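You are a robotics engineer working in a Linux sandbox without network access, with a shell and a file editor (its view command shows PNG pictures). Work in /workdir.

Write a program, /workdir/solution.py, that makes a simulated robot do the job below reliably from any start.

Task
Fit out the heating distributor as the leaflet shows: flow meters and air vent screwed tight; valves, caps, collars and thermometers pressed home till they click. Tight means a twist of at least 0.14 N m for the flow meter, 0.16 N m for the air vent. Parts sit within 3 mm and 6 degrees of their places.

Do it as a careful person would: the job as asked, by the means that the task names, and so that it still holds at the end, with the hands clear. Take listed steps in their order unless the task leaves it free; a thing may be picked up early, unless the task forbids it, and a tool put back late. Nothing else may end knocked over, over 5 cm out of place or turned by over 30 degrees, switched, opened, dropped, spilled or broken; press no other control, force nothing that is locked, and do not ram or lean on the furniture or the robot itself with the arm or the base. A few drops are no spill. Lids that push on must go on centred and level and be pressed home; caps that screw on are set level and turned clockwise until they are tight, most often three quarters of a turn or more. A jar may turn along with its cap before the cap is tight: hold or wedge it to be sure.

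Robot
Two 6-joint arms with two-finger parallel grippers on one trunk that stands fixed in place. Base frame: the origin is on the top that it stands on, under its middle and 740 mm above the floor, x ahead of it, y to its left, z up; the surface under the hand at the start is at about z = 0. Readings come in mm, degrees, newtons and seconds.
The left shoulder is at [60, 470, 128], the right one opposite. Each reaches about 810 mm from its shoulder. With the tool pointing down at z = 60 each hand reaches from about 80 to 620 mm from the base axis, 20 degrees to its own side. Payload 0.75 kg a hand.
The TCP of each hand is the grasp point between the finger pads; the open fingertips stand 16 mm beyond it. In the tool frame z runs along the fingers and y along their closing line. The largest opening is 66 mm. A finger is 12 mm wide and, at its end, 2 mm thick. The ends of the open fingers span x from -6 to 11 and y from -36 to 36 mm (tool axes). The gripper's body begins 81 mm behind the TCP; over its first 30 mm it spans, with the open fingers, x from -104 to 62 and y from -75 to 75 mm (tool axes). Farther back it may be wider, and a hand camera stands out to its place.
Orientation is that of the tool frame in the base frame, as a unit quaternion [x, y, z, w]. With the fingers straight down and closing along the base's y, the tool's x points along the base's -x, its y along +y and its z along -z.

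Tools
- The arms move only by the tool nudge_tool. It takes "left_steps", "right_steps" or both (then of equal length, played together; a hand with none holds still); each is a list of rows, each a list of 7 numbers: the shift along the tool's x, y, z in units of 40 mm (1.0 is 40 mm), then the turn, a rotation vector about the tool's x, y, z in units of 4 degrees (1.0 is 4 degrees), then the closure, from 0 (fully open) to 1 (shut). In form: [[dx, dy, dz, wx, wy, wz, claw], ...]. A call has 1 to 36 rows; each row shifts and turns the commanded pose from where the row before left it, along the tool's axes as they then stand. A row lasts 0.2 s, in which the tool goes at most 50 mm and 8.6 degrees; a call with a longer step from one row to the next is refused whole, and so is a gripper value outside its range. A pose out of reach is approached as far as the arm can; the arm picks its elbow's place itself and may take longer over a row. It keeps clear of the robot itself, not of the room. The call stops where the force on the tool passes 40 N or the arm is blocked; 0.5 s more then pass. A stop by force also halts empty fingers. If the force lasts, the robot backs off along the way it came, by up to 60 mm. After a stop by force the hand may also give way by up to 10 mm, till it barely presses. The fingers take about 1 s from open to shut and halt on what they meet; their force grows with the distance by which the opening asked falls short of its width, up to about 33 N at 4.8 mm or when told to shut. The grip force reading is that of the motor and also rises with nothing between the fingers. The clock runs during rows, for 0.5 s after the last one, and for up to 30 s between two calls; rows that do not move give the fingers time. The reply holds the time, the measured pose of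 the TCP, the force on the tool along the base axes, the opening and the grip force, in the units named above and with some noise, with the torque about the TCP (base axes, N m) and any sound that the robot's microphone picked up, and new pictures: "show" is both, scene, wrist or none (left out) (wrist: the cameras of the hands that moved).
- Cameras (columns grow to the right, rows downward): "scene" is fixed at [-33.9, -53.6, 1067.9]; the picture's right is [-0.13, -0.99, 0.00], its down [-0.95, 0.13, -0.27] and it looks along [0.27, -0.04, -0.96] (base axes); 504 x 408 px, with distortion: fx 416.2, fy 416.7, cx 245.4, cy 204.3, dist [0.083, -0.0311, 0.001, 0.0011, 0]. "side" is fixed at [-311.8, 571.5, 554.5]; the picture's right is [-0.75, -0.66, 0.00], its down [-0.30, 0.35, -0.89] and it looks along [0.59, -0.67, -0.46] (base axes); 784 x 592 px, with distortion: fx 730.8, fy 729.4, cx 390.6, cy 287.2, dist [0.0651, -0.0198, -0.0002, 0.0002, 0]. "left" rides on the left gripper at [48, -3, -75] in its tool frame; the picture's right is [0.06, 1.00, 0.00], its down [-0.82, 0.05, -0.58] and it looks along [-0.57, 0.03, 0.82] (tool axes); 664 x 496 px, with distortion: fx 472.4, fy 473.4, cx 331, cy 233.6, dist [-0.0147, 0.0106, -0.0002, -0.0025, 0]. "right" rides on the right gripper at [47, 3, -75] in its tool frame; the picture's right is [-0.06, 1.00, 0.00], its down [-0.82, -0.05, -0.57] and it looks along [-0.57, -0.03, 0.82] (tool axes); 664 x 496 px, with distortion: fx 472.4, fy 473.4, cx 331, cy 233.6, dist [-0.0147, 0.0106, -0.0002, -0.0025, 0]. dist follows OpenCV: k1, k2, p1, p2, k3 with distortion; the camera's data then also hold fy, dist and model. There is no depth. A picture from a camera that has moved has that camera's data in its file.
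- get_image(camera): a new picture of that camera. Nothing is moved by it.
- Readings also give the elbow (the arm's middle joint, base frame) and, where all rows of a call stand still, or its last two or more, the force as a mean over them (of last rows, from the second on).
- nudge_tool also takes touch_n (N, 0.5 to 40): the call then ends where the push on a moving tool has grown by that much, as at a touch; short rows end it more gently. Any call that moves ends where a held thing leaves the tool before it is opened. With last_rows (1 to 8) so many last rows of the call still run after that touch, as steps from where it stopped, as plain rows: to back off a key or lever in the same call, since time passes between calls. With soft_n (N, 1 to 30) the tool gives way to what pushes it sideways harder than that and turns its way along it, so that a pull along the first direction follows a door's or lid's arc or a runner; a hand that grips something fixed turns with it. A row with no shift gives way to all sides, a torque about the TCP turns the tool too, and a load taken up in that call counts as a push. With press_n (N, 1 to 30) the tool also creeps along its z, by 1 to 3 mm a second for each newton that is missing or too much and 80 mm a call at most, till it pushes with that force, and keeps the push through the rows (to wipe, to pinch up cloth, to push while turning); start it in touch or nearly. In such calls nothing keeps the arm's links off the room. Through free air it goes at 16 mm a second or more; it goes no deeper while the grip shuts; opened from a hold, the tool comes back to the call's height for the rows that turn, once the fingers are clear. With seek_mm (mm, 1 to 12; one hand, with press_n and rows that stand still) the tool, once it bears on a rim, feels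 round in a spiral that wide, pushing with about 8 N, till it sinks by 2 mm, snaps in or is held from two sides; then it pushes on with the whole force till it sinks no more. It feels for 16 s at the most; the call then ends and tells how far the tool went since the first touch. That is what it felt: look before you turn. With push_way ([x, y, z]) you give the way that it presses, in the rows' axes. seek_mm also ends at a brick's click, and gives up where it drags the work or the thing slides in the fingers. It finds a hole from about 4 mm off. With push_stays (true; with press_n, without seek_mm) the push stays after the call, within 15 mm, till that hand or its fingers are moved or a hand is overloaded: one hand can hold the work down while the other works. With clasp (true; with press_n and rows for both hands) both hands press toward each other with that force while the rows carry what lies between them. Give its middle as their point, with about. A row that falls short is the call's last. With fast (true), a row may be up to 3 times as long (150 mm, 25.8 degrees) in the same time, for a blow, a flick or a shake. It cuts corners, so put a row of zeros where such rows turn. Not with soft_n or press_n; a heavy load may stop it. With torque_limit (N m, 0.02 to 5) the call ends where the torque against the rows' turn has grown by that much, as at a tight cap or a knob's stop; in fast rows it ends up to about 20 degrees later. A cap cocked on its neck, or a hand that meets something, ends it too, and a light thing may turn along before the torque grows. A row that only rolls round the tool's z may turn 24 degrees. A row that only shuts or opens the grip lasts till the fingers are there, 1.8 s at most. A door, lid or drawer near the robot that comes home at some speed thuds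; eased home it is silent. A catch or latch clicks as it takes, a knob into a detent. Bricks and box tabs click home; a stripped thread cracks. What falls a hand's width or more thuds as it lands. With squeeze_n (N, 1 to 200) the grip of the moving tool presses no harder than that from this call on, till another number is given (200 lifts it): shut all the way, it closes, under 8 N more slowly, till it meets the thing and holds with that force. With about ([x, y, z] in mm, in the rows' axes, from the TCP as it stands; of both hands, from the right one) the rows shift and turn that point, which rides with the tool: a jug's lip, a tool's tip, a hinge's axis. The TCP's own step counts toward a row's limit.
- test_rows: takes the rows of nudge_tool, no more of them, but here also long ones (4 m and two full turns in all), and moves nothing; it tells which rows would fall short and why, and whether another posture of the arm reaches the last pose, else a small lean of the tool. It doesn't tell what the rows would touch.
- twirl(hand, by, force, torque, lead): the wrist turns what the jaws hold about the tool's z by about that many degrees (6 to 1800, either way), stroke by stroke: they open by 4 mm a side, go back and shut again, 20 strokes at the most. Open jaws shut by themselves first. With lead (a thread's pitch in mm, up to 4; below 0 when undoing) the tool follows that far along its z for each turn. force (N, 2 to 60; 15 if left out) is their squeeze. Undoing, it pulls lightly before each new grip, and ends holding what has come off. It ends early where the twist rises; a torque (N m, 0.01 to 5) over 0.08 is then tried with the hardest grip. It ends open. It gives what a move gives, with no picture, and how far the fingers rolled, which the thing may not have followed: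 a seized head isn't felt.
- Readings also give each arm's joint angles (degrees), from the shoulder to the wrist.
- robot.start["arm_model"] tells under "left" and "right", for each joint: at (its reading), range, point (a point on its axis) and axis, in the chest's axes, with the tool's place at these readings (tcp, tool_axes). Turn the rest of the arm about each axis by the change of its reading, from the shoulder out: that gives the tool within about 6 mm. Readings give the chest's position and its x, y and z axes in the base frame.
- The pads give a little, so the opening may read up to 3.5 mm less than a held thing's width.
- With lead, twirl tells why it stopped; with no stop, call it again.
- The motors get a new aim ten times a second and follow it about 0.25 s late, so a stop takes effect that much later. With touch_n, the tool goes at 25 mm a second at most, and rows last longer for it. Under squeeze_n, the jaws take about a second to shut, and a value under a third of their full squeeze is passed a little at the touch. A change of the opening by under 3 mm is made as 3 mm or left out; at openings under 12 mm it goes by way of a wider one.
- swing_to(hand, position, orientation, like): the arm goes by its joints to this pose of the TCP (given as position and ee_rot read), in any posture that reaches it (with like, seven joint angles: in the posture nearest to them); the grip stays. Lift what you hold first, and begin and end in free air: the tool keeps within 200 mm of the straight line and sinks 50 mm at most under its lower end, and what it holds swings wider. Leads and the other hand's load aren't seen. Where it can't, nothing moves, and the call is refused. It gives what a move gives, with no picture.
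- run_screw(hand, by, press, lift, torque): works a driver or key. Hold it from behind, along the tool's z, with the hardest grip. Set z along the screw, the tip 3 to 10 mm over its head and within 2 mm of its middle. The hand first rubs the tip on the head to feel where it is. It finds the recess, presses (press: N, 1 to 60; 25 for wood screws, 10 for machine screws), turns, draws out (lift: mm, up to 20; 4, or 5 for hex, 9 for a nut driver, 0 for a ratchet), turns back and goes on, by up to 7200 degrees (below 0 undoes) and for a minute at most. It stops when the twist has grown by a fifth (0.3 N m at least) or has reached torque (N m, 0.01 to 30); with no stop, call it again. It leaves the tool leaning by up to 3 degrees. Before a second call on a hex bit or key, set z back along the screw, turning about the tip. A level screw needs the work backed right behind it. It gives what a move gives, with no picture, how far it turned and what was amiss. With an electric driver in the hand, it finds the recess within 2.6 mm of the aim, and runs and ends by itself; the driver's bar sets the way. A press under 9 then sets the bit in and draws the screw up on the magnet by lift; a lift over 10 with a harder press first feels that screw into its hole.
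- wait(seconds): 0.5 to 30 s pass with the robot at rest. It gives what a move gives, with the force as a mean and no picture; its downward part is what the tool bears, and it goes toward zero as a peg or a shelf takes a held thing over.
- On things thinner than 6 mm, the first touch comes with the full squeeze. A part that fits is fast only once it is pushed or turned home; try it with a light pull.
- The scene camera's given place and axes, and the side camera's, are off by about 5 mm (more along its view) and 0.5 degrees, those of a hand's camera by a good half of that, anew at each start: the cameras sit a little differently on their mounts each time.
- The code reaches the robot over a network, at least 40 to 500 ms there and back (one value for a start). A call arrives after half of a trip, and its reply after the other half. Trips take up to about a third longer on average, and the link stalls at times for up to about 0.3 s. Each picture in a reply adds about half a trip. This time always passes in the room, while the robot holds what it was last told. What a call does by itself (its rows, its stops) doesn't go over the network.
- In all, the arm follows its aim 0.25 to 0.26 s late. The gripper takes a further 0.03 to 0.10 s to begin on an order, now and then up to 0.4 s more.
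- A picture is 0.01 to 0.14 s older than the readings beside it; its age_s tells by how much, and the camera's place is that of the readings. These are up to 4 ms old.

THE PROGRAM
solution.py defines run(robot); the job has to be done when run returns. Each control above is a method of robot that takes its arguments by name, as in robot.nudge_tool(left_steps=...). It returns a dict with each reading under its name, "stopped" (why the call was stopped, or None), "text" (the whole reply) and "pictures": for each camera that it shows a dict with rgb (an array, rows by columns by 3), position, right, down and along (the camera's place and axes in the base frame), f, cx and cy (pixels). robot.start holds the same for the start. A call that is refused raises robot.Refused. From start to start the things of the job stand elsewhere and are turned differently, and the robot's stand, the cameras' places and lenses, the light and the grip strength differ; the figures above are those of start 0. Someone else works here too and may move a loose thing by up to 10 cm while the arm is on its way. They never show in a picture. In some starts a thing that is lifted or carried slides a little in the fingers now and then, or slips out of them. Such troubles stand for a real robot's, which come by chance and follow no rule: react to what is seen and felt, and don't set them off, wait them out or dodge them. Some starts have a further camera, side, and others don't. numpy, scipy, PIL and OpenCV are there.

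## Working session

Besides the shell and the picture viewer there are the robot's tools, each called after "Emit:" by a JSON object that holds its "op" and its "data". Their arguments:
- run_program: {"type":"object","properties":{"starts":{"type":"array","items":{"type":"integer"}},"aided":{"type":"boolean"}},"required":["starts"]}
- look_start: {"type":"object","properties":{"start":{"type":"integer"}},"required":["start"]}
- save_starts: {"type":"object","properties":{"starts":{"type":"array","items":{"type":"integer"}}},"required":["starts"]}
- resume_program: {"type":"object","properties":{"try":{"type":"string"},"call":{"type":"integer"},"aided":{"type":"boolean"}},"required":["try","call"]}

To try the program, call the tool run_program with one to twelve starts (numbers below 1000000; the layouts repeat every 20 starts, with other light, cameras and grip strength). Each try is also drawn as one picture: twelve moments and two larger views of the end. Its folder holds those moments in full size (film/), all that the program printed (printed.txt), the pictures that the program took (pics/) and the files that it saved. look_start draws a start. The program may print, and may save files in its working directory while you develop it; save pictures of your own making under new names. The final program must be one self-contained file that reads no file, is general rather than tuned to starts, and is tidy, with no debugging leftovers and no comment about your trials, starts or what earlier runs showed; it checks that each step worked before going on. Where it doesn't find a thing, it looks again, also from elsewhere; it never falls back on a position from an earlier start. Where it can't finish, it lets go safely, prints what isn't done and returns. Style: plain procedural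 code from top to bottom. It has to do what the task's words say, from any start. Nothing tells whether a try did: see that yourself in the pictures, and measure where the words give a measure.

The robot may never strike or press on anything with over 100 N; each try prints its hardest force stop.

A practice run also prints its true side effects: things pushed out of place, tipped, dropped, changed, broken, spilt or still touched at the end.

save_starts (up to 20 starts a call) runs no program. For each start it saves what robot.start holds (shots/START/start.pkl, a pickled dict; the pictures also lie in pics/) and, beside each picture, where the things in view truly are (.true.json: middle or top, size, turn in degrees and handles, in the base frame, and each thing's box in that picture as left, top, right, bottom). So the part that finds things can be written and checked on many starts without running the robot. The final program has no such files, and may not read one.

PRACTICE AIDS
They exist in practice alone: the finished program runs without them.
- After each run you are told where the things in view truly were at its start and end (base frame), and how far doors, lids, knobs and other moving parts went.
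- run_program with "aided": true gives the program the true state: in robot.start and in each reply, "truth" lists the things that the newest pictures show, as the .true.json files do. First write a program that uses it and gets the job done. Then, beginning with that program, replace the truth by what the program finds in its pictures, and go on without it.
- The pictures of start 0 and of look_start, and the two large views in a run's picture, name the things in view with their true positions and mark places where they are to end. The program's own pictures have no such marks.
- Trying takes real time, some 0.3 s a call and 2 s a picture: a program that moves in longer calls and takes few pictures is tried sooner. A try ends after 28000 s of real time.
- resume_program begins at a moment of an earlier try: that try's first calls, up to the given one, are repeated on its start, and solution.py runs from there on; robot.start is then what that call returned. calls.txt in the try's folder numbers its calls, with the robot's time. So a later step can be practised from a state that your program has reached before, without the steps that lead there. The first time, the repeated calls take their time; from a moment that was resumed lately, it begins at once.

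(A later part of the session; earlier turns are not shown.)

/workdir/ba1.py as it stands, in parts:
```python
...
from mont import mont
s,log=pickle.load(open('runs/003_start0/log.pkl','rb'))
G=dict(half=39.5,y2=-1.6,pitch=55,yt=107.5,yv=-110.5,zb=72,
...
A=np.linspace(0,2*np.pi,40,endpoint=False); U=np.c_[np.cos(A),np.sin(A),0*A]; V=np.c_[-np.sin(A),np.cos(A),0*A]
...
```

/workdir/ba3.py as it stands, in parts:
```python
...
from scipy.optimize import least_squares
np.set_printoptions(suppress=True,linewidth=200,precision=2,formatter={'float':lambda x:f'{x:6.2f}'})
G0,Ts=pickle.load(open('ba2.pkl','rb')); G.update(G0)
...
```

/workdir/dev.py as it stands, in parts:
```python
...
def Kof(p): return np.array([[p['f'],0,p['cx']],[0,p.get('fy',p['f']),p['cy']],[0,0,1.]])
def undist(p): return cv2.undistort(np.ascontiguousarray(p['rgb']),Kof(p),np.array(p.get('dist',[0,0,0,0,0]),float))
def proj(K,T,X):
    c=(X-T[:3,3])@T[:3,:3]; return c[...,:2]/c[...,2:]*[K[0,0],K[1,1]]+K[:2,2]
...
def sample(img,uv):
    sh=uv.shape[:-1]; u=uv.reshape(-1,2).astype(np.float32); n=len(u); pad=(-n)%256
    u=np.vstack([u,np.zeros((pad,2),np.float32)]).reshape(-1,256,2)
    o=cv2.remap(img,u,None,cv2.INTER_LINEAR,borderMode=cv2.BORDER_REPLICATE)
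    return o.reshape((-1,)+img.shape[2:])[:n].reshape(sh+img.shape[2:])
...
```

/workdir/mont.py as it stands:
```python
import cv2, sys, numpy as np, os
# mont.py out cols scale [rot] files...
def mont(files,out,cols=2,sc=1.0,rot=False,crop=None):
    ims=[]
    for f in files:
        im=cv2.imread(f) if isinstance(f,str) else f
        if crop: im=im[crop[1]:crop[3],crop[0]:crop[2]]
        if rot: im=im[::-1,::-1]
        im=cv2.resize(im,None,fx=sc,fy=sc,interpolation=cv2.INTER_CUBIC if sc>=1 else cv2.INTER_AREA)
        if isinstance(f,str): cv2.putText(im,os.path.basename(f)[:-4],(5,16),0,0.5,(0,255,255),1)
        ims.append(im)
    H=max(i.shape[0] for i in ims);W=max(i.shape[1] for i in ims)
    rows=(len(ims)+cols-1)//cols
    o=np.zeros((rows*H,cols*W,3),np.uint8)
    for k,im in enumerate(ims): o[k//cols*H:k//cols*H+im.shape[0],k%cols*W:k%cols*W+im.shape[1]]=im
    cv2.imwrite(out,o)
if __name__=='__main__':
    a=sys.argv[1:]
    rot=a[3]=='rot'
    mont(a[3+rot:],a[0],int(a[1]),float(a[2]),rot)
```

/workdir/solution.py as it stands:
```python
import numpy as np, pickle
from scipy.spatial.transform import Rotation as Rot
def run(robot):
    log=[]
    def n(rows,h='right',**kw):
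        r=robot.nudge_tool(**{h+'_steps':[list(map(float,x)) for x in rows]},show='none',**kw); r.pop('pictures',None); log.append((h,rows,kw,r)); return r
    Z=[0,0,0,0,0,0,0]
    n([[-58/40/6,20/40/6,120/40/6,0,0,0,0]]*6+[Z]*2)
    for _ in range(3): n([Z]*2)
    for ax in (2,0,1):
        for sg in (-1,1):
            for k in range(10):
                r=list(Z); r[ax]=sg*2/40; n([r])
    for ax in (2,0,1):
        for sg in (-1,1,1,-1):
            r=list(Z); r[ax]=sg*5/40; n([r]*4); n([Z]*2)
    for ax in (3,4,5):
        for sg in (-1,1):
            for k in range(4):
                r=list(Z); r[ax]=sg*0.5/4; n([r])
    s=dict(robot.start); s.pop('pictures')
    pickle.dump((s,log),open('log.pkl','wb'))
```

```bash
cd /workdir
mkdir -p src; cat > src/a_head.py <<'E'
import cv2
import numpy as np
from scipy.spatial.transform import Rotation

HANDS = ("left", "right")
E
cat > src/b_geom.py <<'E'


# ---------------------------------------------------------------- poses

def pose(position=(0, 0, 0), turn=(0, 0, 0)):
    """A 4 x 4 pose from a position and a rotation vector (radians)."""
    T = np.eye(4)
    T[:3, :3] = cv2.Rodrigues(np.array(turn, float))[0]
    T[:3, 3] = position
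    return T


def inverse(T):
    out = np.eye(4)
    out[:3, :3] = T[:3, :3].T
    out[:3, 3] = -T[:3, :3].T @ T[:3, 3]
    return out


def apply(T, points):
    return np.asarray(points) @ T[:3, :3].T + T[:3, 3]


def shifted(T, by):
    return pose(by) @ T


def raised(T, height):
    return shifted(T, (0, 0, height))


def difference(A, B):
    """The shift and the turn, in the outer frame's axes, that lead from pose A to pose B."""
    return np.r_[B[:3, 3] - A[:3, 3], Rotation.from_matrix(B[:3, :3] @ A[:3, :3].T).as_rotvec()]


def moved(T, by):
    """The pose T shifted by by[:3] and turned about its own origin by by[3:], in the outer frame's axes."""
    out = pose(turn=by[3:]) @ T
    out[:3, 3] = T[:3, 3] + by[:3]
    return out


def unit(v):
    return v / np.linalg.norm(v, axis=-1, keepdims=True)


def angle_between(a, b):
    return np.degrees(np.arccos(np.clip(a @ b, -1, 1)))


def hand_pose(position, yaw, tilt=0):
    """Fingers down, turned by yaw; a positive tilt lowers the camera's side (degrees)."""
    return pose(position, (0, 0, np.radians(yaw))) @ pose(turn=(0, np.radians(180 - tilt), 0))
E
cat > arm0.py <<'E'

JOINTS=[0,1,3,4,5,6]
OPEN=66.
def make_arm(robot,side):
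    m=robot.start['arm_model'][side]; chest=pose(robot.start['chest position'])
    home=pose(m['tcp']); home[:3,:3]=Rotation.from_matrix(np.array(m['tool_axes']).T).as_matrix()
    arm=dict(side=side,q0=np.radians(m['at'])[JOINTS],points=apply(chest,m['point'])[JOINTS],axes=unit(np.array(m['axis'])[JOINTS]),home=chest@home,limits=np.radians(m['range'])[JOINTS],offset=np.zeros(6),sag=np.zeros(6),play=np.zeros(6),claw=0.)
    note(arm,robot.start); arm['cmd']=arm['q'].copy()
    return arm
def kinematics(arm,q):
    T=np.eye(4);P=np.zeros((6,3));A=np.zeros((6,3))
    for j,(p,a,d) in enumerate(zip(arm['points'],arm['axes'],q-arm['q0'])):
        P[j]=apply(T,p);A[j]=T[:3,:3]@a
        S=pose(turn=a*d);S[:3,3]=p-S[:3,:3]@p;T=T@S
    T=T@arm['home']
    return T,np.vstack([np.cross(A,T[:3,3]-P).T,A.T])
def solve(arm,goal,q):
    for _ in range(25):
        T,J=kinematics(arm,q);e=difference(T,goal)
        if np.abs(e*[1,1,1,300,300,300]).max()<.01: return q
        d=np.linalg.solve(J,e);q=q+d/max(1,abs(d).max()/.4)
    raise ValueError('ik')
def load(arm,q):
    T,J=kinematics(arm,q); out=np.zeros(6)
    for mass,back,n in[(1.0,200,4),(0.9,90,6)]:
        Jp=J[:3]+np.cross(J[3:].T,-back*T[:3,2]).T; out[:n]-=mass*9.81e-3*Jp[2,:n]
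    return out
def note(arm,r):
    s=arm['side'];T=pose(r[s+'_position']);T[:3,:3]=Rotation.from_quat(r[s+'_ee_rot']).as_matrix()
    arm['q']=solve(arm,T,np.radians(r[s+'_joint angles'])[JOINTS]);arm['gap']=r[s+'_finger_gap'];arm['reply']=r
def tool(arm,q=None):
    q=arm['q'] if q is None else q
    return kinematics(arm,q+arm['offset']+arm['sag']*load(arm,q))[0]
def joints_for(arm,goal,q):
    t=solve(arm,goal,q+arm['offset']); return t-arm['offset']-arm['sag']*load(arm,t)
def band(arm,q):
    g=load(arm,q)
    return np.radians([0,-0.075*g[1],0,0,0,0]),np.radians([.14,.15+.1*abs(g[1]),.42,.1,.2,.08])
LOG=[]
def follow(robot,arm,path,still=1,show='none',**kw):
    q=arm['q'];u=arm['play'].copy();c,h=band(arm,q);qc=q+c+u;T=kinematics(arm,qc)[0];rows=[];start=qc
    for nq in path:
        c,h=band(arm,nq);d=nq-q
        go=np.abs(d)>np.radians(0.04)
        u=np.where(go,np.sign(d)*h,np.clip(u,-h*.6,h*.6));q=np.where(go,nq,q);qc=q+c+u
        N=kinematics(arm,qc)[0];D=inverse(T)@N;T=N
        rows.append([*map(float,np.r_[D[:3,3]/40,np.degrees(difference(np.eye(4),D)[3:])/4]),arm['claw']])
    rows+=[[0.]*6+[arm['claw']]]*still
    q0=arm['q']
    for k in range(0,len(rows),36):
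        r=robot.nudge_tool(**{arm['side']+'_steps':rows[k:k+36]},show=show if k+36>=len(rows) else 'none',**kw)
        if r['stopped']: print('STOPPED',r['stopped']);break
    note(arm,r)
    C=kinematics(arm,arm['cmd'])[0]
    for x in rows: C=C@pose(np.array(x[:3])*40,np.radians(x[3:6])*4)
    arm['cmd']=solve(arm,C,arm['q'])
    c,h=band(arm,arm['q']);d=arm['q']-q0
    arm['play']=np.where((np.abs(d)>np.radians(.25))&(np.sign(d)==np.sign(u)),u,np.clip(qc-arm['q']-c,-h,h))
    LOG.append(dict(side=arm['side'],q=arm['q'],q0=q0,last=path[-1]-(path[-2] if len(path)>1 else q0),aim=path[-1],cmd=arm['cmd'],load=load(arm,arm['q']),r=r))
    return r
def travel(robot,arm,q,**kw):
    qs=np.linspace(arm['q'],q,9);Ts=[tool(arm,x) for x in qs];e=np.array([difference(a,b) for a,b in zip(Ts,Ts[1:])])
    n=int(np.ceil(max(np.linalg.norm(e[:,:3],axis=1).max()/26,np.degrees(np.linalg.norm(e[:,3:],axis=1)).max()/6)*8))
    return follow(robot,arm,list(np.linspace(arm['q'],q,max(n,1)+1)[1:]),**kw)
def glide(robot,arm,goal,step=12,**kw):
    T=tool(arm);e=difference(T,goal);n=max(1,int(np.ceil(max(np.linalg.norm(e[:3])/step,np.degrees(np.linalg.norm(e[3:]))/5))))
    q=arm['q'];path=[]
    for k in range(1,n+1): q=joints_for(arm,moved(T,e*k/n),q);path.append(q)
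    return follow(robot,arm,path,**kw)
def settle(robot,arm,goal,tol=.5,tries=4):
    for k in range(tries):
        e=difference(tool(arm),goal);print('   settle',k,e[:3].round(1),np.degrees(e[3:]).round(1))
        if np.linalg.norm(e[:3])<tol: break
        glide(robot,arm,goal)
def grip(robot,arm,gap,**kw):
    arm['claw']=float(np.clip(1-gap/OPEN,0,1))
    r=robot.nudge_tool(**{arm['side']+'_steps':[[0.]*6+[arm['claw']]]*2},**{'show':'none',**kw});note(arm,r);return r
def seed(arm,goal):
    base=arm['points'][0];s=1 if arm['side']=='left' else -1
    w=goal[:3,3]-200*goal[:3,2]-base
    q1=-s*np.arctan2(w[1],w[0]);yaw=np.arctan2(-goal[0,1],goal[1,1])
    return np.array([q1,.2,1.3,0,1.5,(q1+s*yaw+np.pi)%(2*np.pi)-np.pi])
def goto(robot,arm,goal,**kw):
    return travel(robot,arm,joints_for(arm,goal,seed(arm,goal)),**kw)
E
cat > exp1.py <<'E'
import pickle
def run(robot):
    L,R=arms=[make_arm(robot,s) for s in HANDS]
    L['offset']=np.radians([-1.02,-.08,.19,.44,1.64,1.84]);R['offset']=np.radians([-1.97,.39,-.79,4,1.92,1.05])
    shots=[]
    def snap(a,tag):
        r=robot.get_image(camera=a['side']); shots.append(dict(tag=tag,side=a['side'],pic=r['pictures'][a['side']],q={b['side']:b['q'] for b in arms},gap={b['side']:b['gap'] for b in arms}))
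    def look(a,pt,d,yaw,tilt,tag):
        H=hand_pose((0,0,0),yaw,tilt);H[:3,3]=np.array(pt)-H[:3,:3]@(np.array([-.45,0,.89])*d+[48,0,-75])
        goto(robot,a,H);settle(robot,a,H);snap(a,tag)
    try:
        goto(robot,L,hand_pose((250,330,200),0));goto(robot,R,hand_pose((300,-300,200),0))
        for g in (66,50,33,20,8,0):
            grip(robot,R,g);grip(robot,L,g);snap(R,'gap');print(g,R['gap'],R['reply']['right_grasp_force'])
        grip(robot,R,66);grip(robot,L,66)
        for pt,d,yaw,tilt in [((330,-443,35),140,0,35),((400,-443,35),150,-30,35),((400,-287,20),130,30,35),((311,-340,15),140,40,0),((311,-340,15),130,-40,-20),((247,-262,10),130,30,25),((330,-365,0),330,0,-20),((520,-400,100),250,-10,45)]:
            goto(robot,R,raised(tool(R),60));look(R,pt,d,yaw,tilt,'part')
        goto(robot,R,hand_pose((300,-300,200),0))
        for pt,d,yaw,tilt in [((338,341,20),130,0,35),((407,263,20),130,-20,40),((324,228,15),125,-20,-10),((240,289,15),125,-70,-10),((240,176,15),135,-60,35),((330,263,0),330,0,-20)]:
            goto(robot,L,raised(tool(L),60));look(L,pt,d,yaw,tilt,'part')
        goto(robot,L,hand_pose((250,330,200),0))
        goto(robot,R,hand_pose((300,-60,200),0));grip(robot,R,27)
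        look(L,(300,-60,250),330,-90,60,'hand')
        goto(robot,R,hand_pose((300,-60,200),90));snap(L,'hand')
        look(L,(300,-60,225),220,-90,60,'hand')
        goto(robot,R,hand_pose((300,-60,200),0));snap(L,'hand')
        goto(robot,R,hand_pose((300,-60,200),-90));snap(L,'hand')
    except Exception as e:
        import traceback;traceback.print_exc()
    for l in LOG: l['r'].pop('pictures',None)
    pickle.dump((robot.start,shots,LOG),open('log.pkl','wb'))
E
cat src/a_head.py src/b_geom.py arm0.py exp1.py > solution.py
```

```text
(no output)
```

Emit:
{"op": "run_program", "data": {"starts": [0], "aided": true}}

```text
start 0: the program ran to its end; ended at 210 s after 127 calls; force stops 0; side effects: none; picture: runs/005_start0/film.png
truly, at the start (base frame, mm): heating distributor middle [290.0, -45.0, 47.0], turned -90.0 degrees; valve insert middle [338.0, 341.0, 21.0], turned -90.0 degrees; valve cap middle [268.0, 341.0, 18.0], turned -90.0 degrees; flow meter middle [329.0, -246.0, 19.0], turned -121.0 degrees; locking collar middle [247.0, -262.0, 10.0], turned 167.0 degrees; valve insert middle [324.0, 228.0, 16.0], turned 68.0 degrees; valve cap middle [296.0, 277.0, 18.0], turned 148.0 degrees; flow meter middle [311.0, -340.0, 16.0], turned -42.0 degrees; locking collar middle [260.0, -365.0, 10.0], turned -90.0 degrees; valve insert middle [240.0, 289.0, 16.0], turned 19.0 degrees; valve cap middle [240.0, 176.0, 18.0], turned 161.0 degrees; flow meter middle [330.0, -443.0, 37.0], turned -90.0 degrees; locking collar middle [260.0, -443.0, 10.0], turned -90.0 degrees; air vent middle [400.0, -443.0, 37.0], turned -90.0 degrees; red thermometer middle [400.0, -287.0, 23.0], turned -90.0 degrees; blue thermometer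 middle [407.0, 263.0, 23.0], turned -90.0 degrees
truly, at the end (base frame, mm): heating distributor middle [290.0, -45.0, 47.0], turned -90.0 degrees; valve insert middle [338.0, 341.0, 21.0], turned -90.0 degrees; valve cap middle [268.0, 341.0, 18.0], turned -90.0 degrees; flow meter middle [331.0, -248.0, 19.0], turned -52.0 degrees; locking collar middle [247.0, -262.0, 10.0], turned 167.0 degrees; valve insert middle [324.0, 228.0, 16.0], turned 68.0 degrees; valve cap middle [296.0, 277.0, 18.0], turned 148.0 degrees; flow meter middle [311.0, -340.0, 16.0], turned -42.0 degrees; locking collar middle [260.0, -365.0, 10.0], turned -90.0 degrees; valve insert middle [240.0, 289.0, 16.0], turned 19.0 degrees; valve cap middle [240.0, 176.0, 18.0], turned 161.0 degrees; flow meter middle [329.0, -442.0, 37.0], turned -93.0 degrees; locking collar middle [260.0, -443.0, 10.0], turned -90.0 degrees; air vent middle [400.0, -443.0, 37.0], turned -90.0 degrees; red thermometer middle [400.0, -287.0, 23.0], turned -90.0 degrees; blue thermometer middle [407.0, 263.0, 23.0], turned -90.0 degrees
66 65.9 0.1
50 50.0 0.0
33 33.1 0.0
20 19.9 0.1
8 8.0 0.0
0 0.0 25.6
   settle 0 [ 0.7 -1.8  1.4] [ 0.1 -0.4  0.1]
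   settle 1 [ 0.1 -0.2  0.2] [-0.4  0.3 -0. ]
   settle 0 [-2.3  0.7 -3.8] [ 0.6  0.3 -0.5]
   settle 1 [-2.7  0.3 -3.6] [ 0.5  0.6 -0.7]
   settle 2 [-2.6  0.6 -3.4] [ 0.5  0.6 -0.7]
   settle 3 [-2.3  0.7 -3.1] [ 0.5  0.5 -0.7]
   settle 0 [-1.9  2.  -2.4] [ 0.1 -0.   0.4]
   settle 1 [0.2 0.1 0.8] [ 0.5 -0.1 -0. ]
   settle 2 [ 0.1 -0.5  0.9] [-0.4  0.2 -0.1]
   settle 3 [1.  0.3 1.3] [ 0.1 -0.5 -0.1]
   settle 0 [-1.8 -0.6 -2.5] [0.  0.5 0.5]
   settle 1 [-0.1 -0.4 -0. ] [ 0.1 -0.1 -0.4]
   settle 0 [-1.1 -0.8 -1. ] [-0.1  0.3  0.1]
   settle 1 [-0.6  0.4  0.1] [0.1 0.2 0.1]
   settle 2 [0.1 0.5 0.8] [ 0.2 -0.1  0.1]
   settle 3 [ 1.3 -0.3  0.1] [-0.  -0.4  0.1]
   settle 0 [-1.8  0.2 -0.7] [-0.1  0.8  0.5]
   settle 1 [0.  0.4 0.4] [ 0.1 -0.2 -0.3]
   settle 2 [-0.3 -1.2 -1.2] [-0.1  0.3 -0.3]
   settle 3 [ 0.6 -0.2 -0.1] [-0.2 -0.2  0.3]
   settle 0 [-0.3 -0.8 -0.8] [-0.5  0.1 -0.1]
   settle 1 [0.2 0.2 0.1] [-0.2 -0.4 -0.2]
   settle 0 [0.4 0.3 0.7] [ 0.  -0.3  0.2]
   settle 1 [-0.1  0.2  0.2] [ 0.   0.2 -0.1]
   settle 0 [ 0.3 -0.1 -0.9] [ 0.2 -0.3 -0.2]
   settle 1 [ 0.2  0.3 -0.2] [0.1 0.4 0.3]
   settle 0 [-1.1 -0.8 -0.7] [-0.1  0.  -0.2]
   settle 1 [1.3 0.  1.2] [-0.1 -0.  -0.1]
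   settle 2 [-0.7  0.2 -0.2] [0.2 0.2 0.1]
   settle 3 [0.9 0.8 0.4] [-0.2 -0.5  0.3]
   settle 0 [-1.6  0.4 -0.5] [-0.   0.2  0.1]
   settle 1 [-0.4  0.7 -0.6] [ 0. -0.  0.]
   settle 2 [ 1.4 -0.6  0.6] [-0.1 -0.2  0. ]
   settle 3 [-0.7  0.2 -0.4] [ 0.   0.1 -0. ]
   settle 0 [-0.1 -0.7 -0.3] [-0.1 -0.  -0. ]
   settle 1 [ 0.  -0.6  0.3] [0.  0.  0.2]
   settle 2 [-0.6  0.2 -0.8] [-0.   0.   0.1]
   settle 3 [ 0.8 -0.9  1.4] [-0.1 -0.1  0.1]
   settle 0 [ 0.6 -0.2 -0.6] [-0.2  0.   0.2]
   settle 1 [ 0.9 -0.9  0.5] [ 0.2 -0.  -0.2]
   settle 2 [-0.7  0.6 -0.7] [ 0.1  0.2 -0.2]
   settle 3 [ 0.5 -0.5  0.4] [-0.  -0.1  0. ]
   settle 0 [-0.4 -0.8  0.1] [ 0.2 -0.1 -0.4]
   settle 1 [-0.1 -0.6  0.1] [-0.1 -0.1 -0.1]
   settle 2 [0.  0.6 0. ] [-0.2  0.   0.2]
   settle 3 [-0.1 -0.4  1.1] [-0.1 -0.1  0. ]
   settle 0 [-0.7 -1.1 -0. ] [-0.1 -0.  -0. ]
   settle 1 [0.5 0.1 1. ] [-0.1  0.1  0.1]
   settle 2 [0.5 0.3 0.7] [-0.  -0.4 -0.1]
   settle 3 [ 0.   0.3 -0.5] [-0.1  0.   0.1]
   settle 0 [0.5 0.4 1.7] [-0.7  0.   0.1]
   settle 1 [-0.7 -0.5  0.9] [ 0.1 -0.2 -0.2]
   settle 2 [-0.2  0.2 -1.9] [ 0.3 -0.1 -0.1]
   settle 3 [1.2 0.2 1.8] [-0.1  0.1  0.2]
```

```bash
cd /workdir; python3 - <<'E'
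from dev import *
from mont import mont
s,shots,LOG=pickle.load(open('runs/005_start0/log.pkl','rb'))
def im(k):
    i=np.ascontiguousarray(shots[k]['pic']['rgb'][:,:,::-1]); i=(255*(i/255.)**.75).astype(np.uint8); cv2.putText(i,str(k),(5,20),0,.7,(0,255,255),2); return i
mont([im(k) for k in range(6,20)],'v/a.png',4,.75)
mont([im(k) for k in [2,5,20,21,22,23,24,3,4]],'v/b.png',3,1)
E
```

```text
(no output)
```

View /workdir/v/a.png

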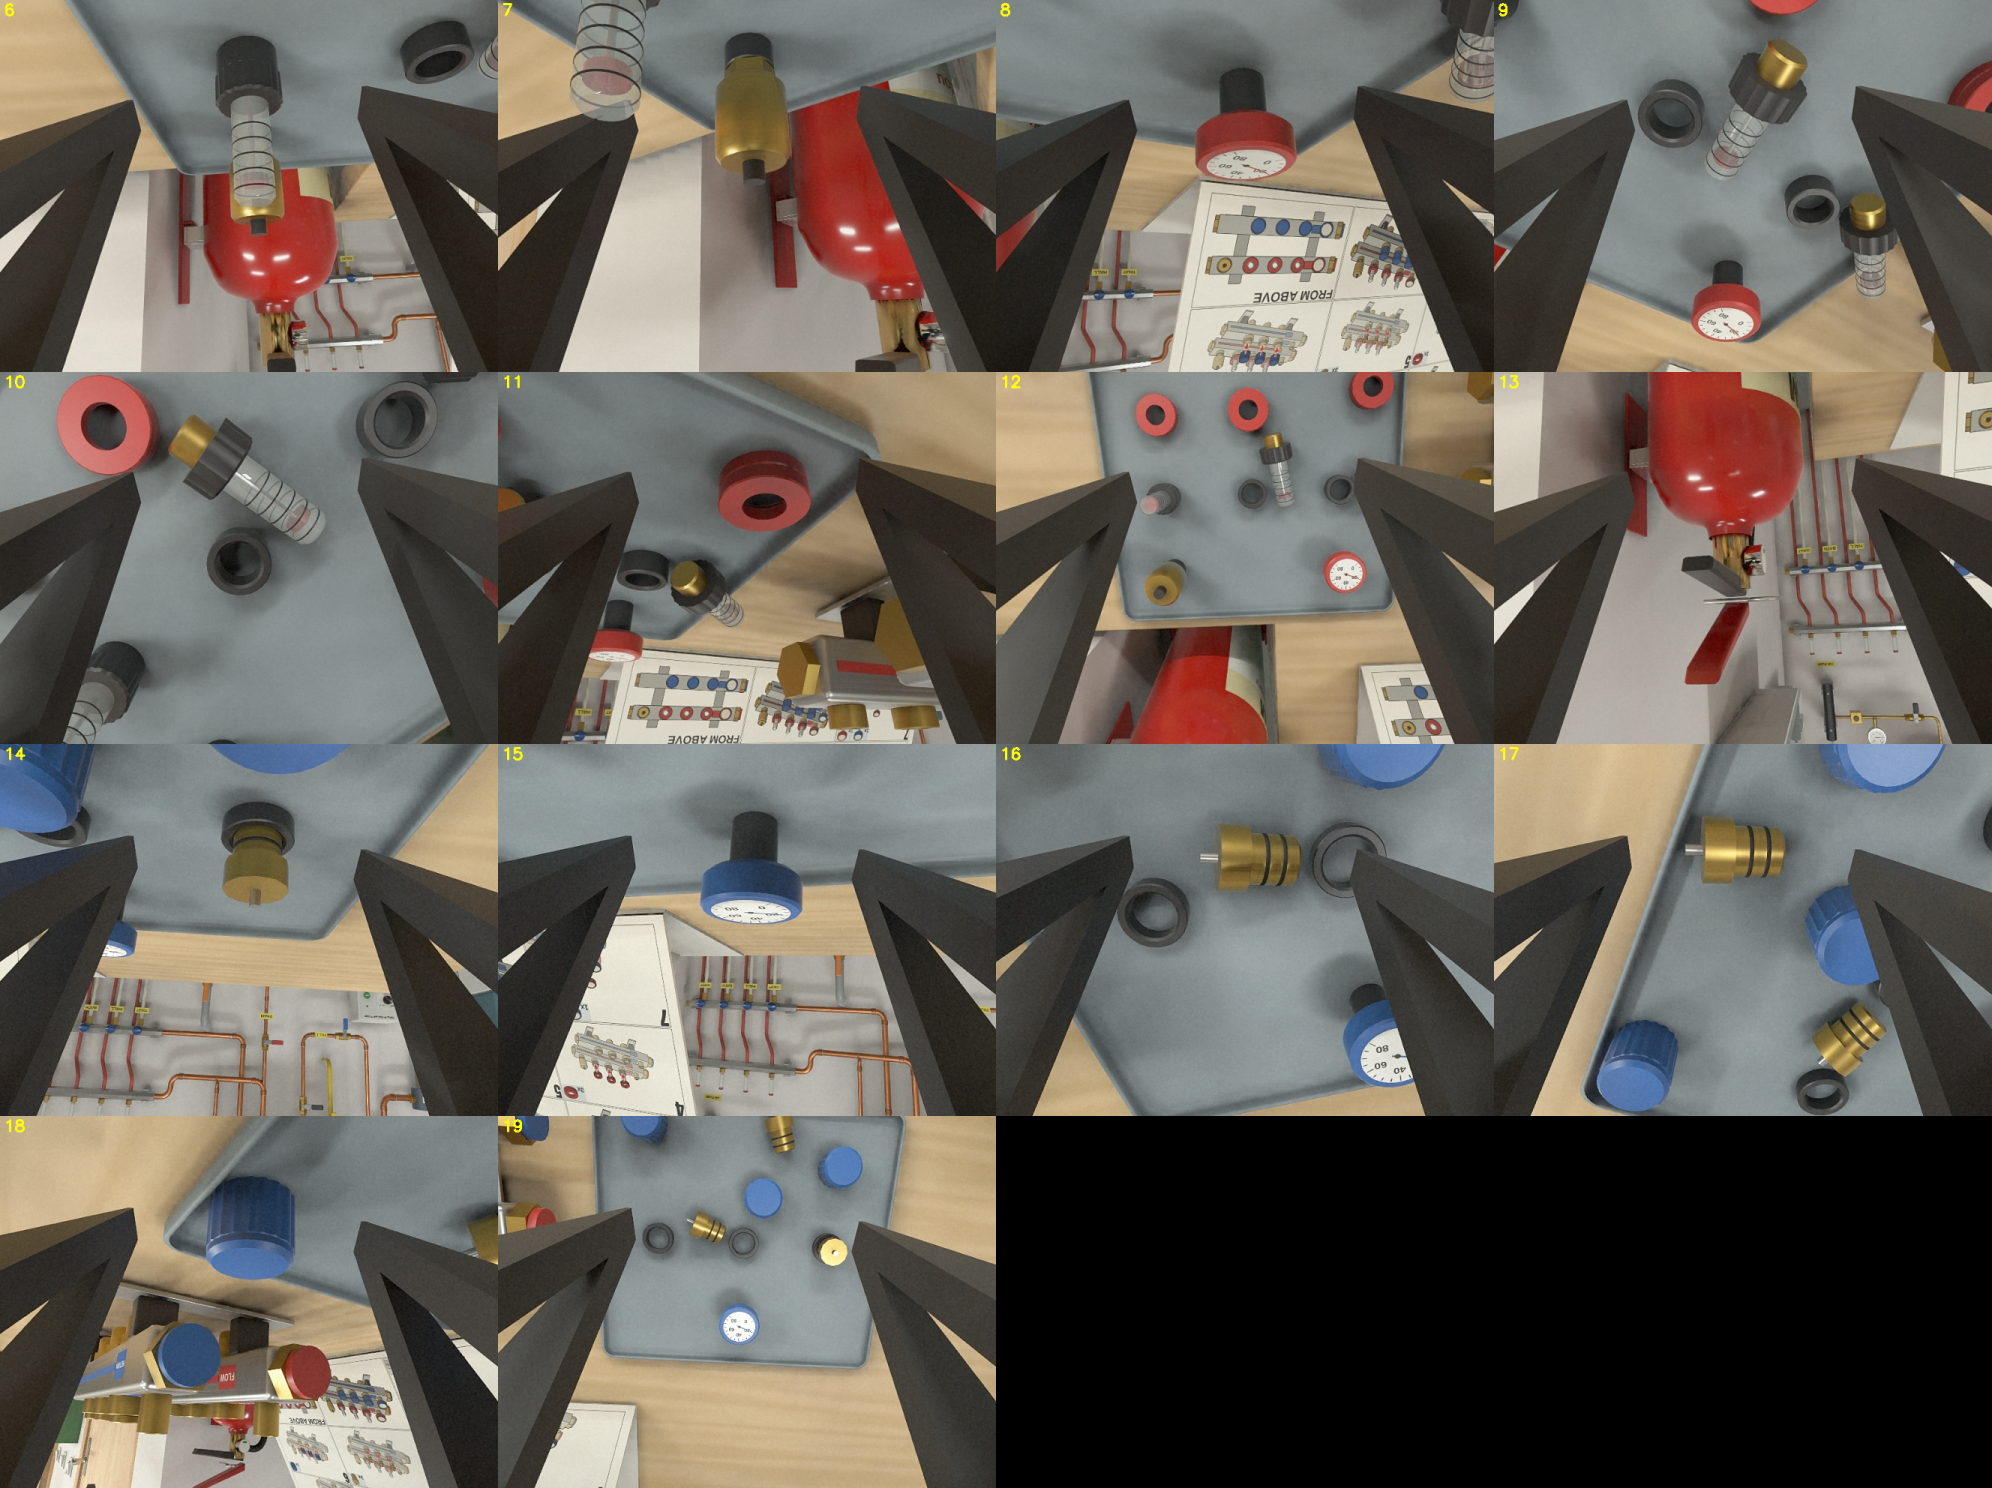

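View /workdir/v/b.png

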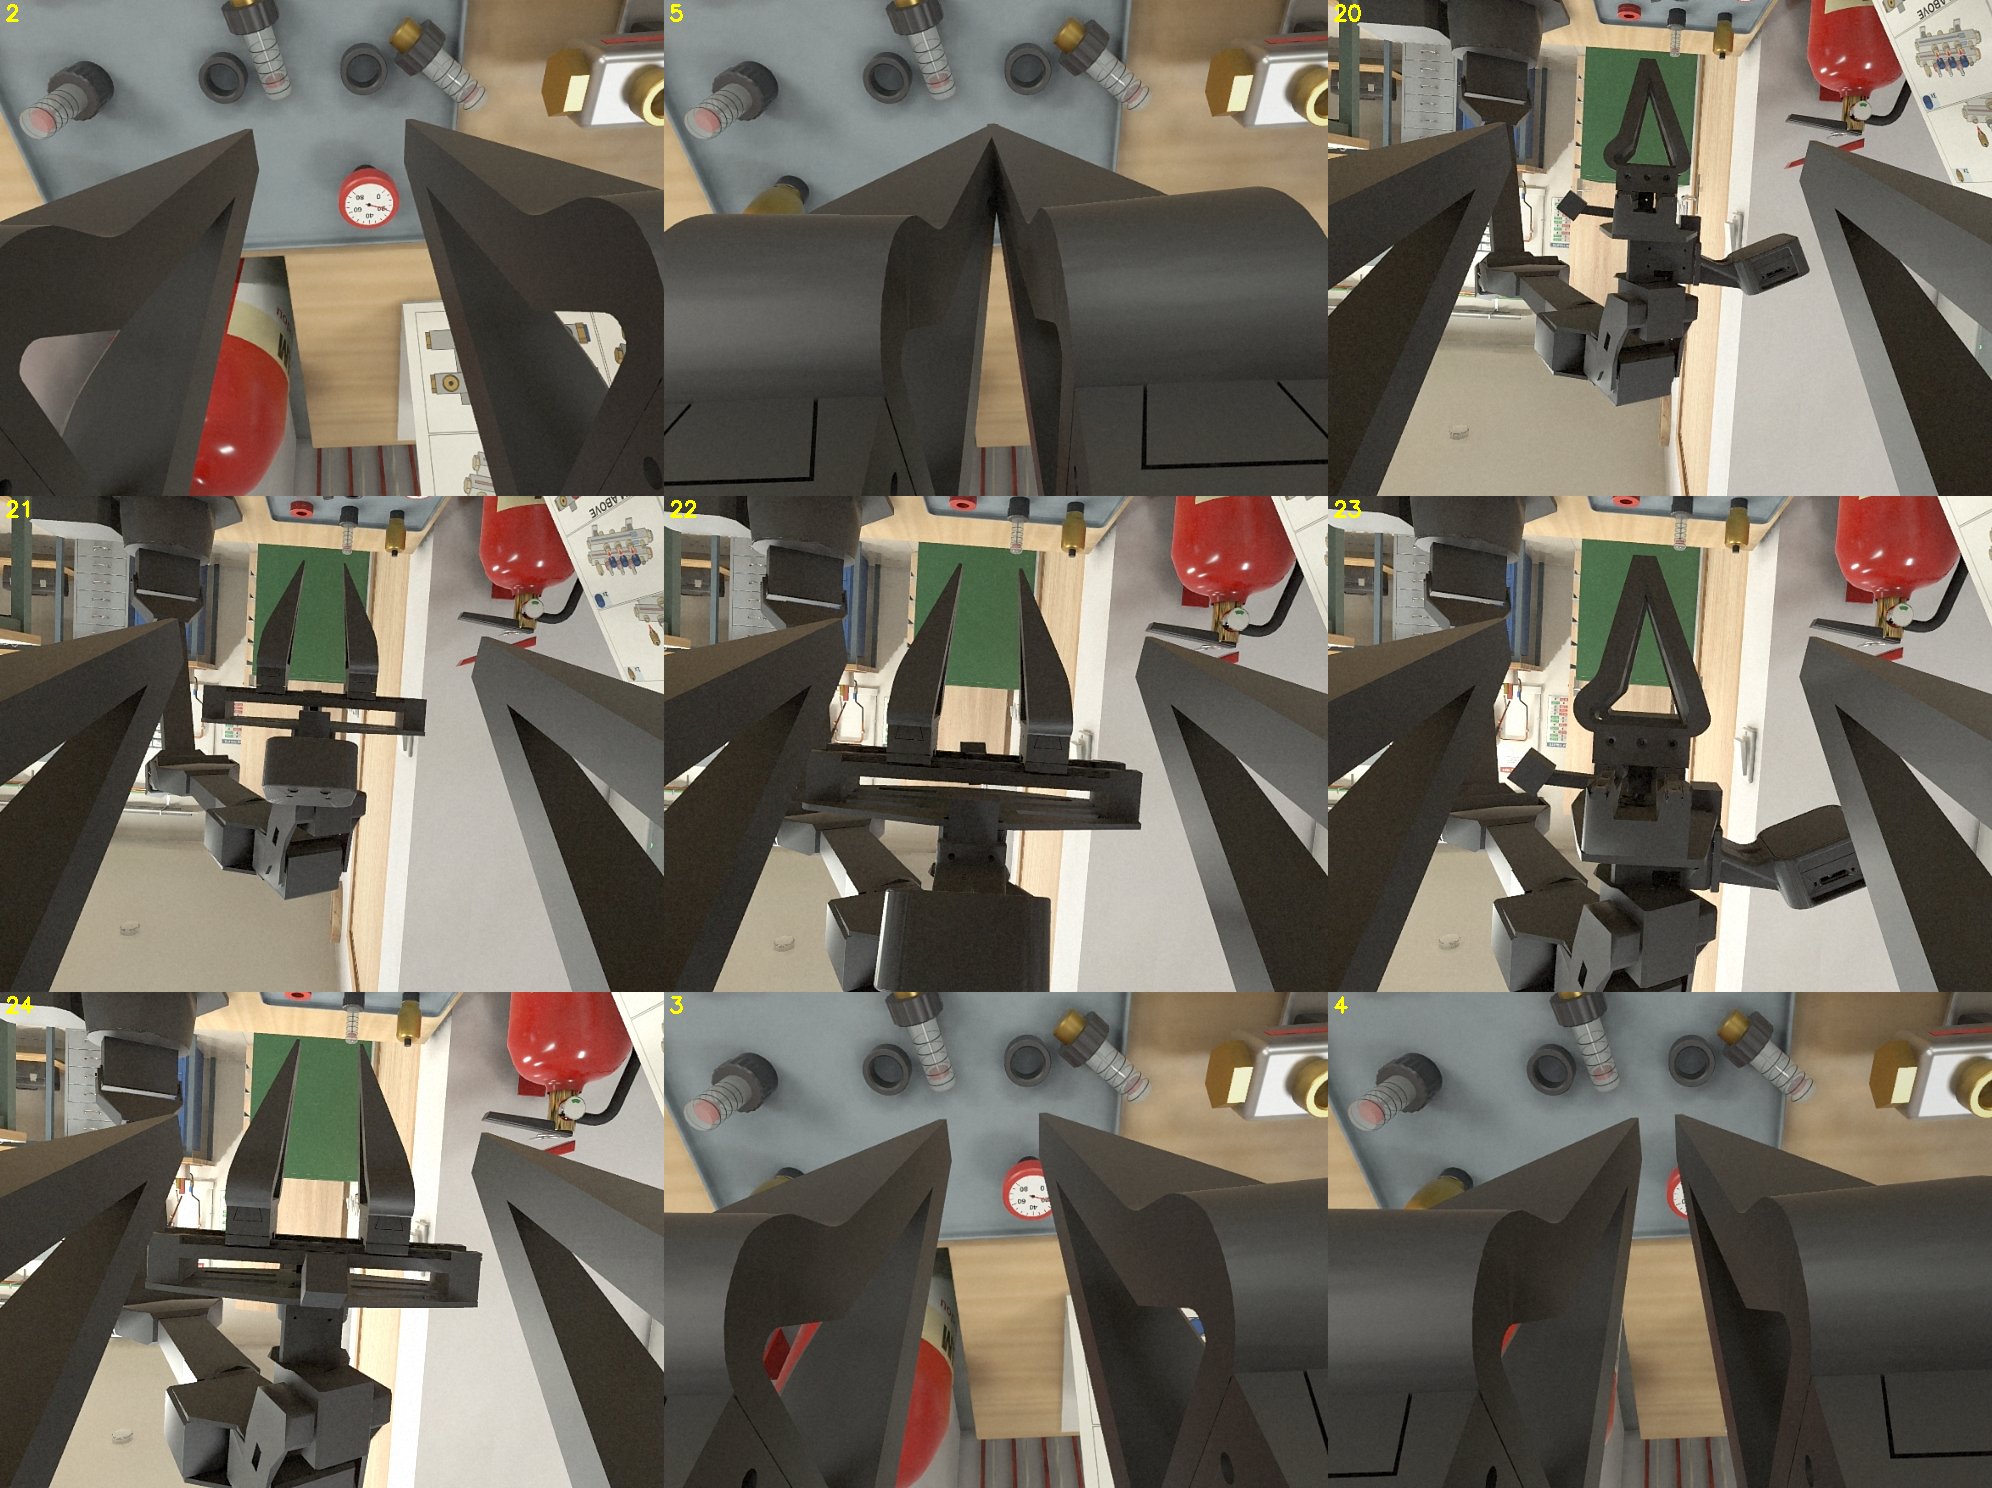

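```bash
cd /workdir
cat > cal0.py <<'E'
from dev import *
from scipy.optimize import least_squares
exec(open('src/b_geom.py').read().replace('Rotation','Rot'));Rotation=Rot;exec(open('arm0.py').read())
np.set_printoptions(suppress=True,linewidth=200,precision=2,formatter={'float':lambda x:f'{x:6.2f}'})
s,log=pickle.load(open('runs/003_start0/log.pkl','rb'))
class Rb: start=s
arms={h:make_arm(Rb,h) for h in('left','right')}
MOUNT={'left':np.array([[0.0586, -0.8171, -0.5736, 47.4354], [0.9983, 0.0481, 0.0336, -3.1147], [0.0001, -0.5745, 0.8185, -75.3742], [0.0, 0.0, 0.0, 1.0]]),'right':np.array([[-0.0609, -0.8168, -0.5737, 47.477], [0.9981, -0.0501, -0.0345, 3.0791], [-0.0005, -0.5748, 0.8183, -75.3481], [0.0, 0.0, 0.0, 1.0]])}
def setcal(x):
    for i,h in enumerate(arms):
        a=arms[h];y=x[16*i:16*i+16];a['offset']=np.radians(y[:6]);a['sag']=np.radians(np.r_[0,y[12:16],0]);a['mount']=MOUNT[h]@pose(y[6:9],np.radians(y[9:12]))
if __name__=='__main__':
    G,Ts=pickle.load(open('ba3.pkl','rb'))
    obs=[]
    for k,T in Ts.items():
        h,r=log[k];note(arms[h],r);obs.append((h,arms[h]['q'],T))
    def res(x):
        setcal(x);r=[];c0=np.array([290,-45,85.]);W=pose(c0+[x[32],x[33],x[36]],(0,0,np.radians(x[34])))@pose(-c0)
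        for h,q,T in obs:
            B=T.copy();B[:3,3]=c0+(B[:3,3]-c0)*(1+x[35]/100);B=W@B;A=tool(arms[h],q)@arms[h]['mount'];c=apply(inverse(B),c0)
            r+=list((apply(A,c)-c0)/.4)+list(np.degrees(difference(B,A)[3:])/.1)
        return np.r_[r,x/np.r_[np.tile(np.r_[[3]*6,[2]*3,[.3]*3,.1,.2,.4,.4],2),3,3,2,1,.01]]
    o=least_squares(res,np.zeros(37));print(o.x[:16],o.x[16:32],o.x[32:],sep='\n');print(np.sqrt((o.fun[:-37].reshape(-1,6)**2).mean(0))*[.4,.4,.4,.1,.1,.1])
    pickle.dump(o.x,open('cal0.pkl','wb'))
else: setcal(pickle.load(open('cal0.pkl','rb')))
def rectify(im,K,Tc,F,u0,u1,v0,v1,sc=6,step=10):
    # plane z=0 of frame F
    u,v=np.meshgrid(np.arange(u0,u1,1/sc),np.arange(v1,v0,-1/sc));o=sample(im,proj(K,Tc,apply(F,np.dstack([u,v,0*u]))));o=np.ascontiguousarray((255*(o[:,:,::-1]/255.)**.7).astype(np.uint8))
    for a in range(int(np.ceil(u0/step))*step,int(u1),step):
        for b in range(int(np.ceil(v0/step))*step,int(v1),step): cv2.drawMarker(o,(int((a-u0)*sc),int((v1-b)*sc)),(0,255,0),0,7)
        cv2.putText(o,str(a),(int((a-u0)*sc)-8,12),0,.4,(0,255,255))
    for b in range(int(np.ceil(v0/step))*step,int(v1),step): cv2.putText(o,str(b),(2,int((v1-b)*sc)+4),0,.4,(0,255,255))
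    return o
def frame(o,u,v):
    F=np.eye(4);F[:3,0]=u;F[:3,1]=v;F[:3,2]=np.cross(u,v);F[:3,3]=o;return F
E
python3 cal0.py; python3 - <<'E'
from cal0 import *
from mont import mont
s,shots,LOG=pickle.load(open('runs/005_start0/log.pkl','rb'))
def R(k,F,*a,**kw):
    sh=shots[k];Tc=tool(arms['left'],sh['q']['left'])@arms['left']['mount'];H=tool(arms['right'],sh['q']['right']);print(apply(inverse(H),Tc[:3,3]))
    return rectify(undist(sh['pic']),Kof(sh['pic']),Tc,H@F,*a,**kw)
mont([R(20,frame((0,0,0),(1,0,0),(0,0,1)),-125,75,-210,30,sc=3.6),R(23,frame((0,16,0),(1,0,0),(0,0,1)),-60,70,-120,25,sc=6),R(24,frame((0,0,0),(0,1,0),(0,0,1)),-20,85,-120,25,sc=6)],'v/a.png',3,.85)
E
```

```text
[ -0.28  -0.63   0.95   0.58   1.48   2.54   1.13   2.21  -3.69   0.40  -0.07  -0.11   0.03  -0.09   0.10   0.18]
[ -1.40  -0.77   0.77   4.06   1.75   1.53  -0.64   2.89  -3.80  -0.25   0.06   0.08   0.05  -0.07  -0.02  -0.29]
[ -6.39  -3.14   0.05   1.42   0.00]
[  0.17   0.24   0.20   0.08   0.09   0.05]
[ -1.11 329.88 -76.54]
[ -1.72 221.26 -39.98]
[221.40  -2.48 -45.55]
```

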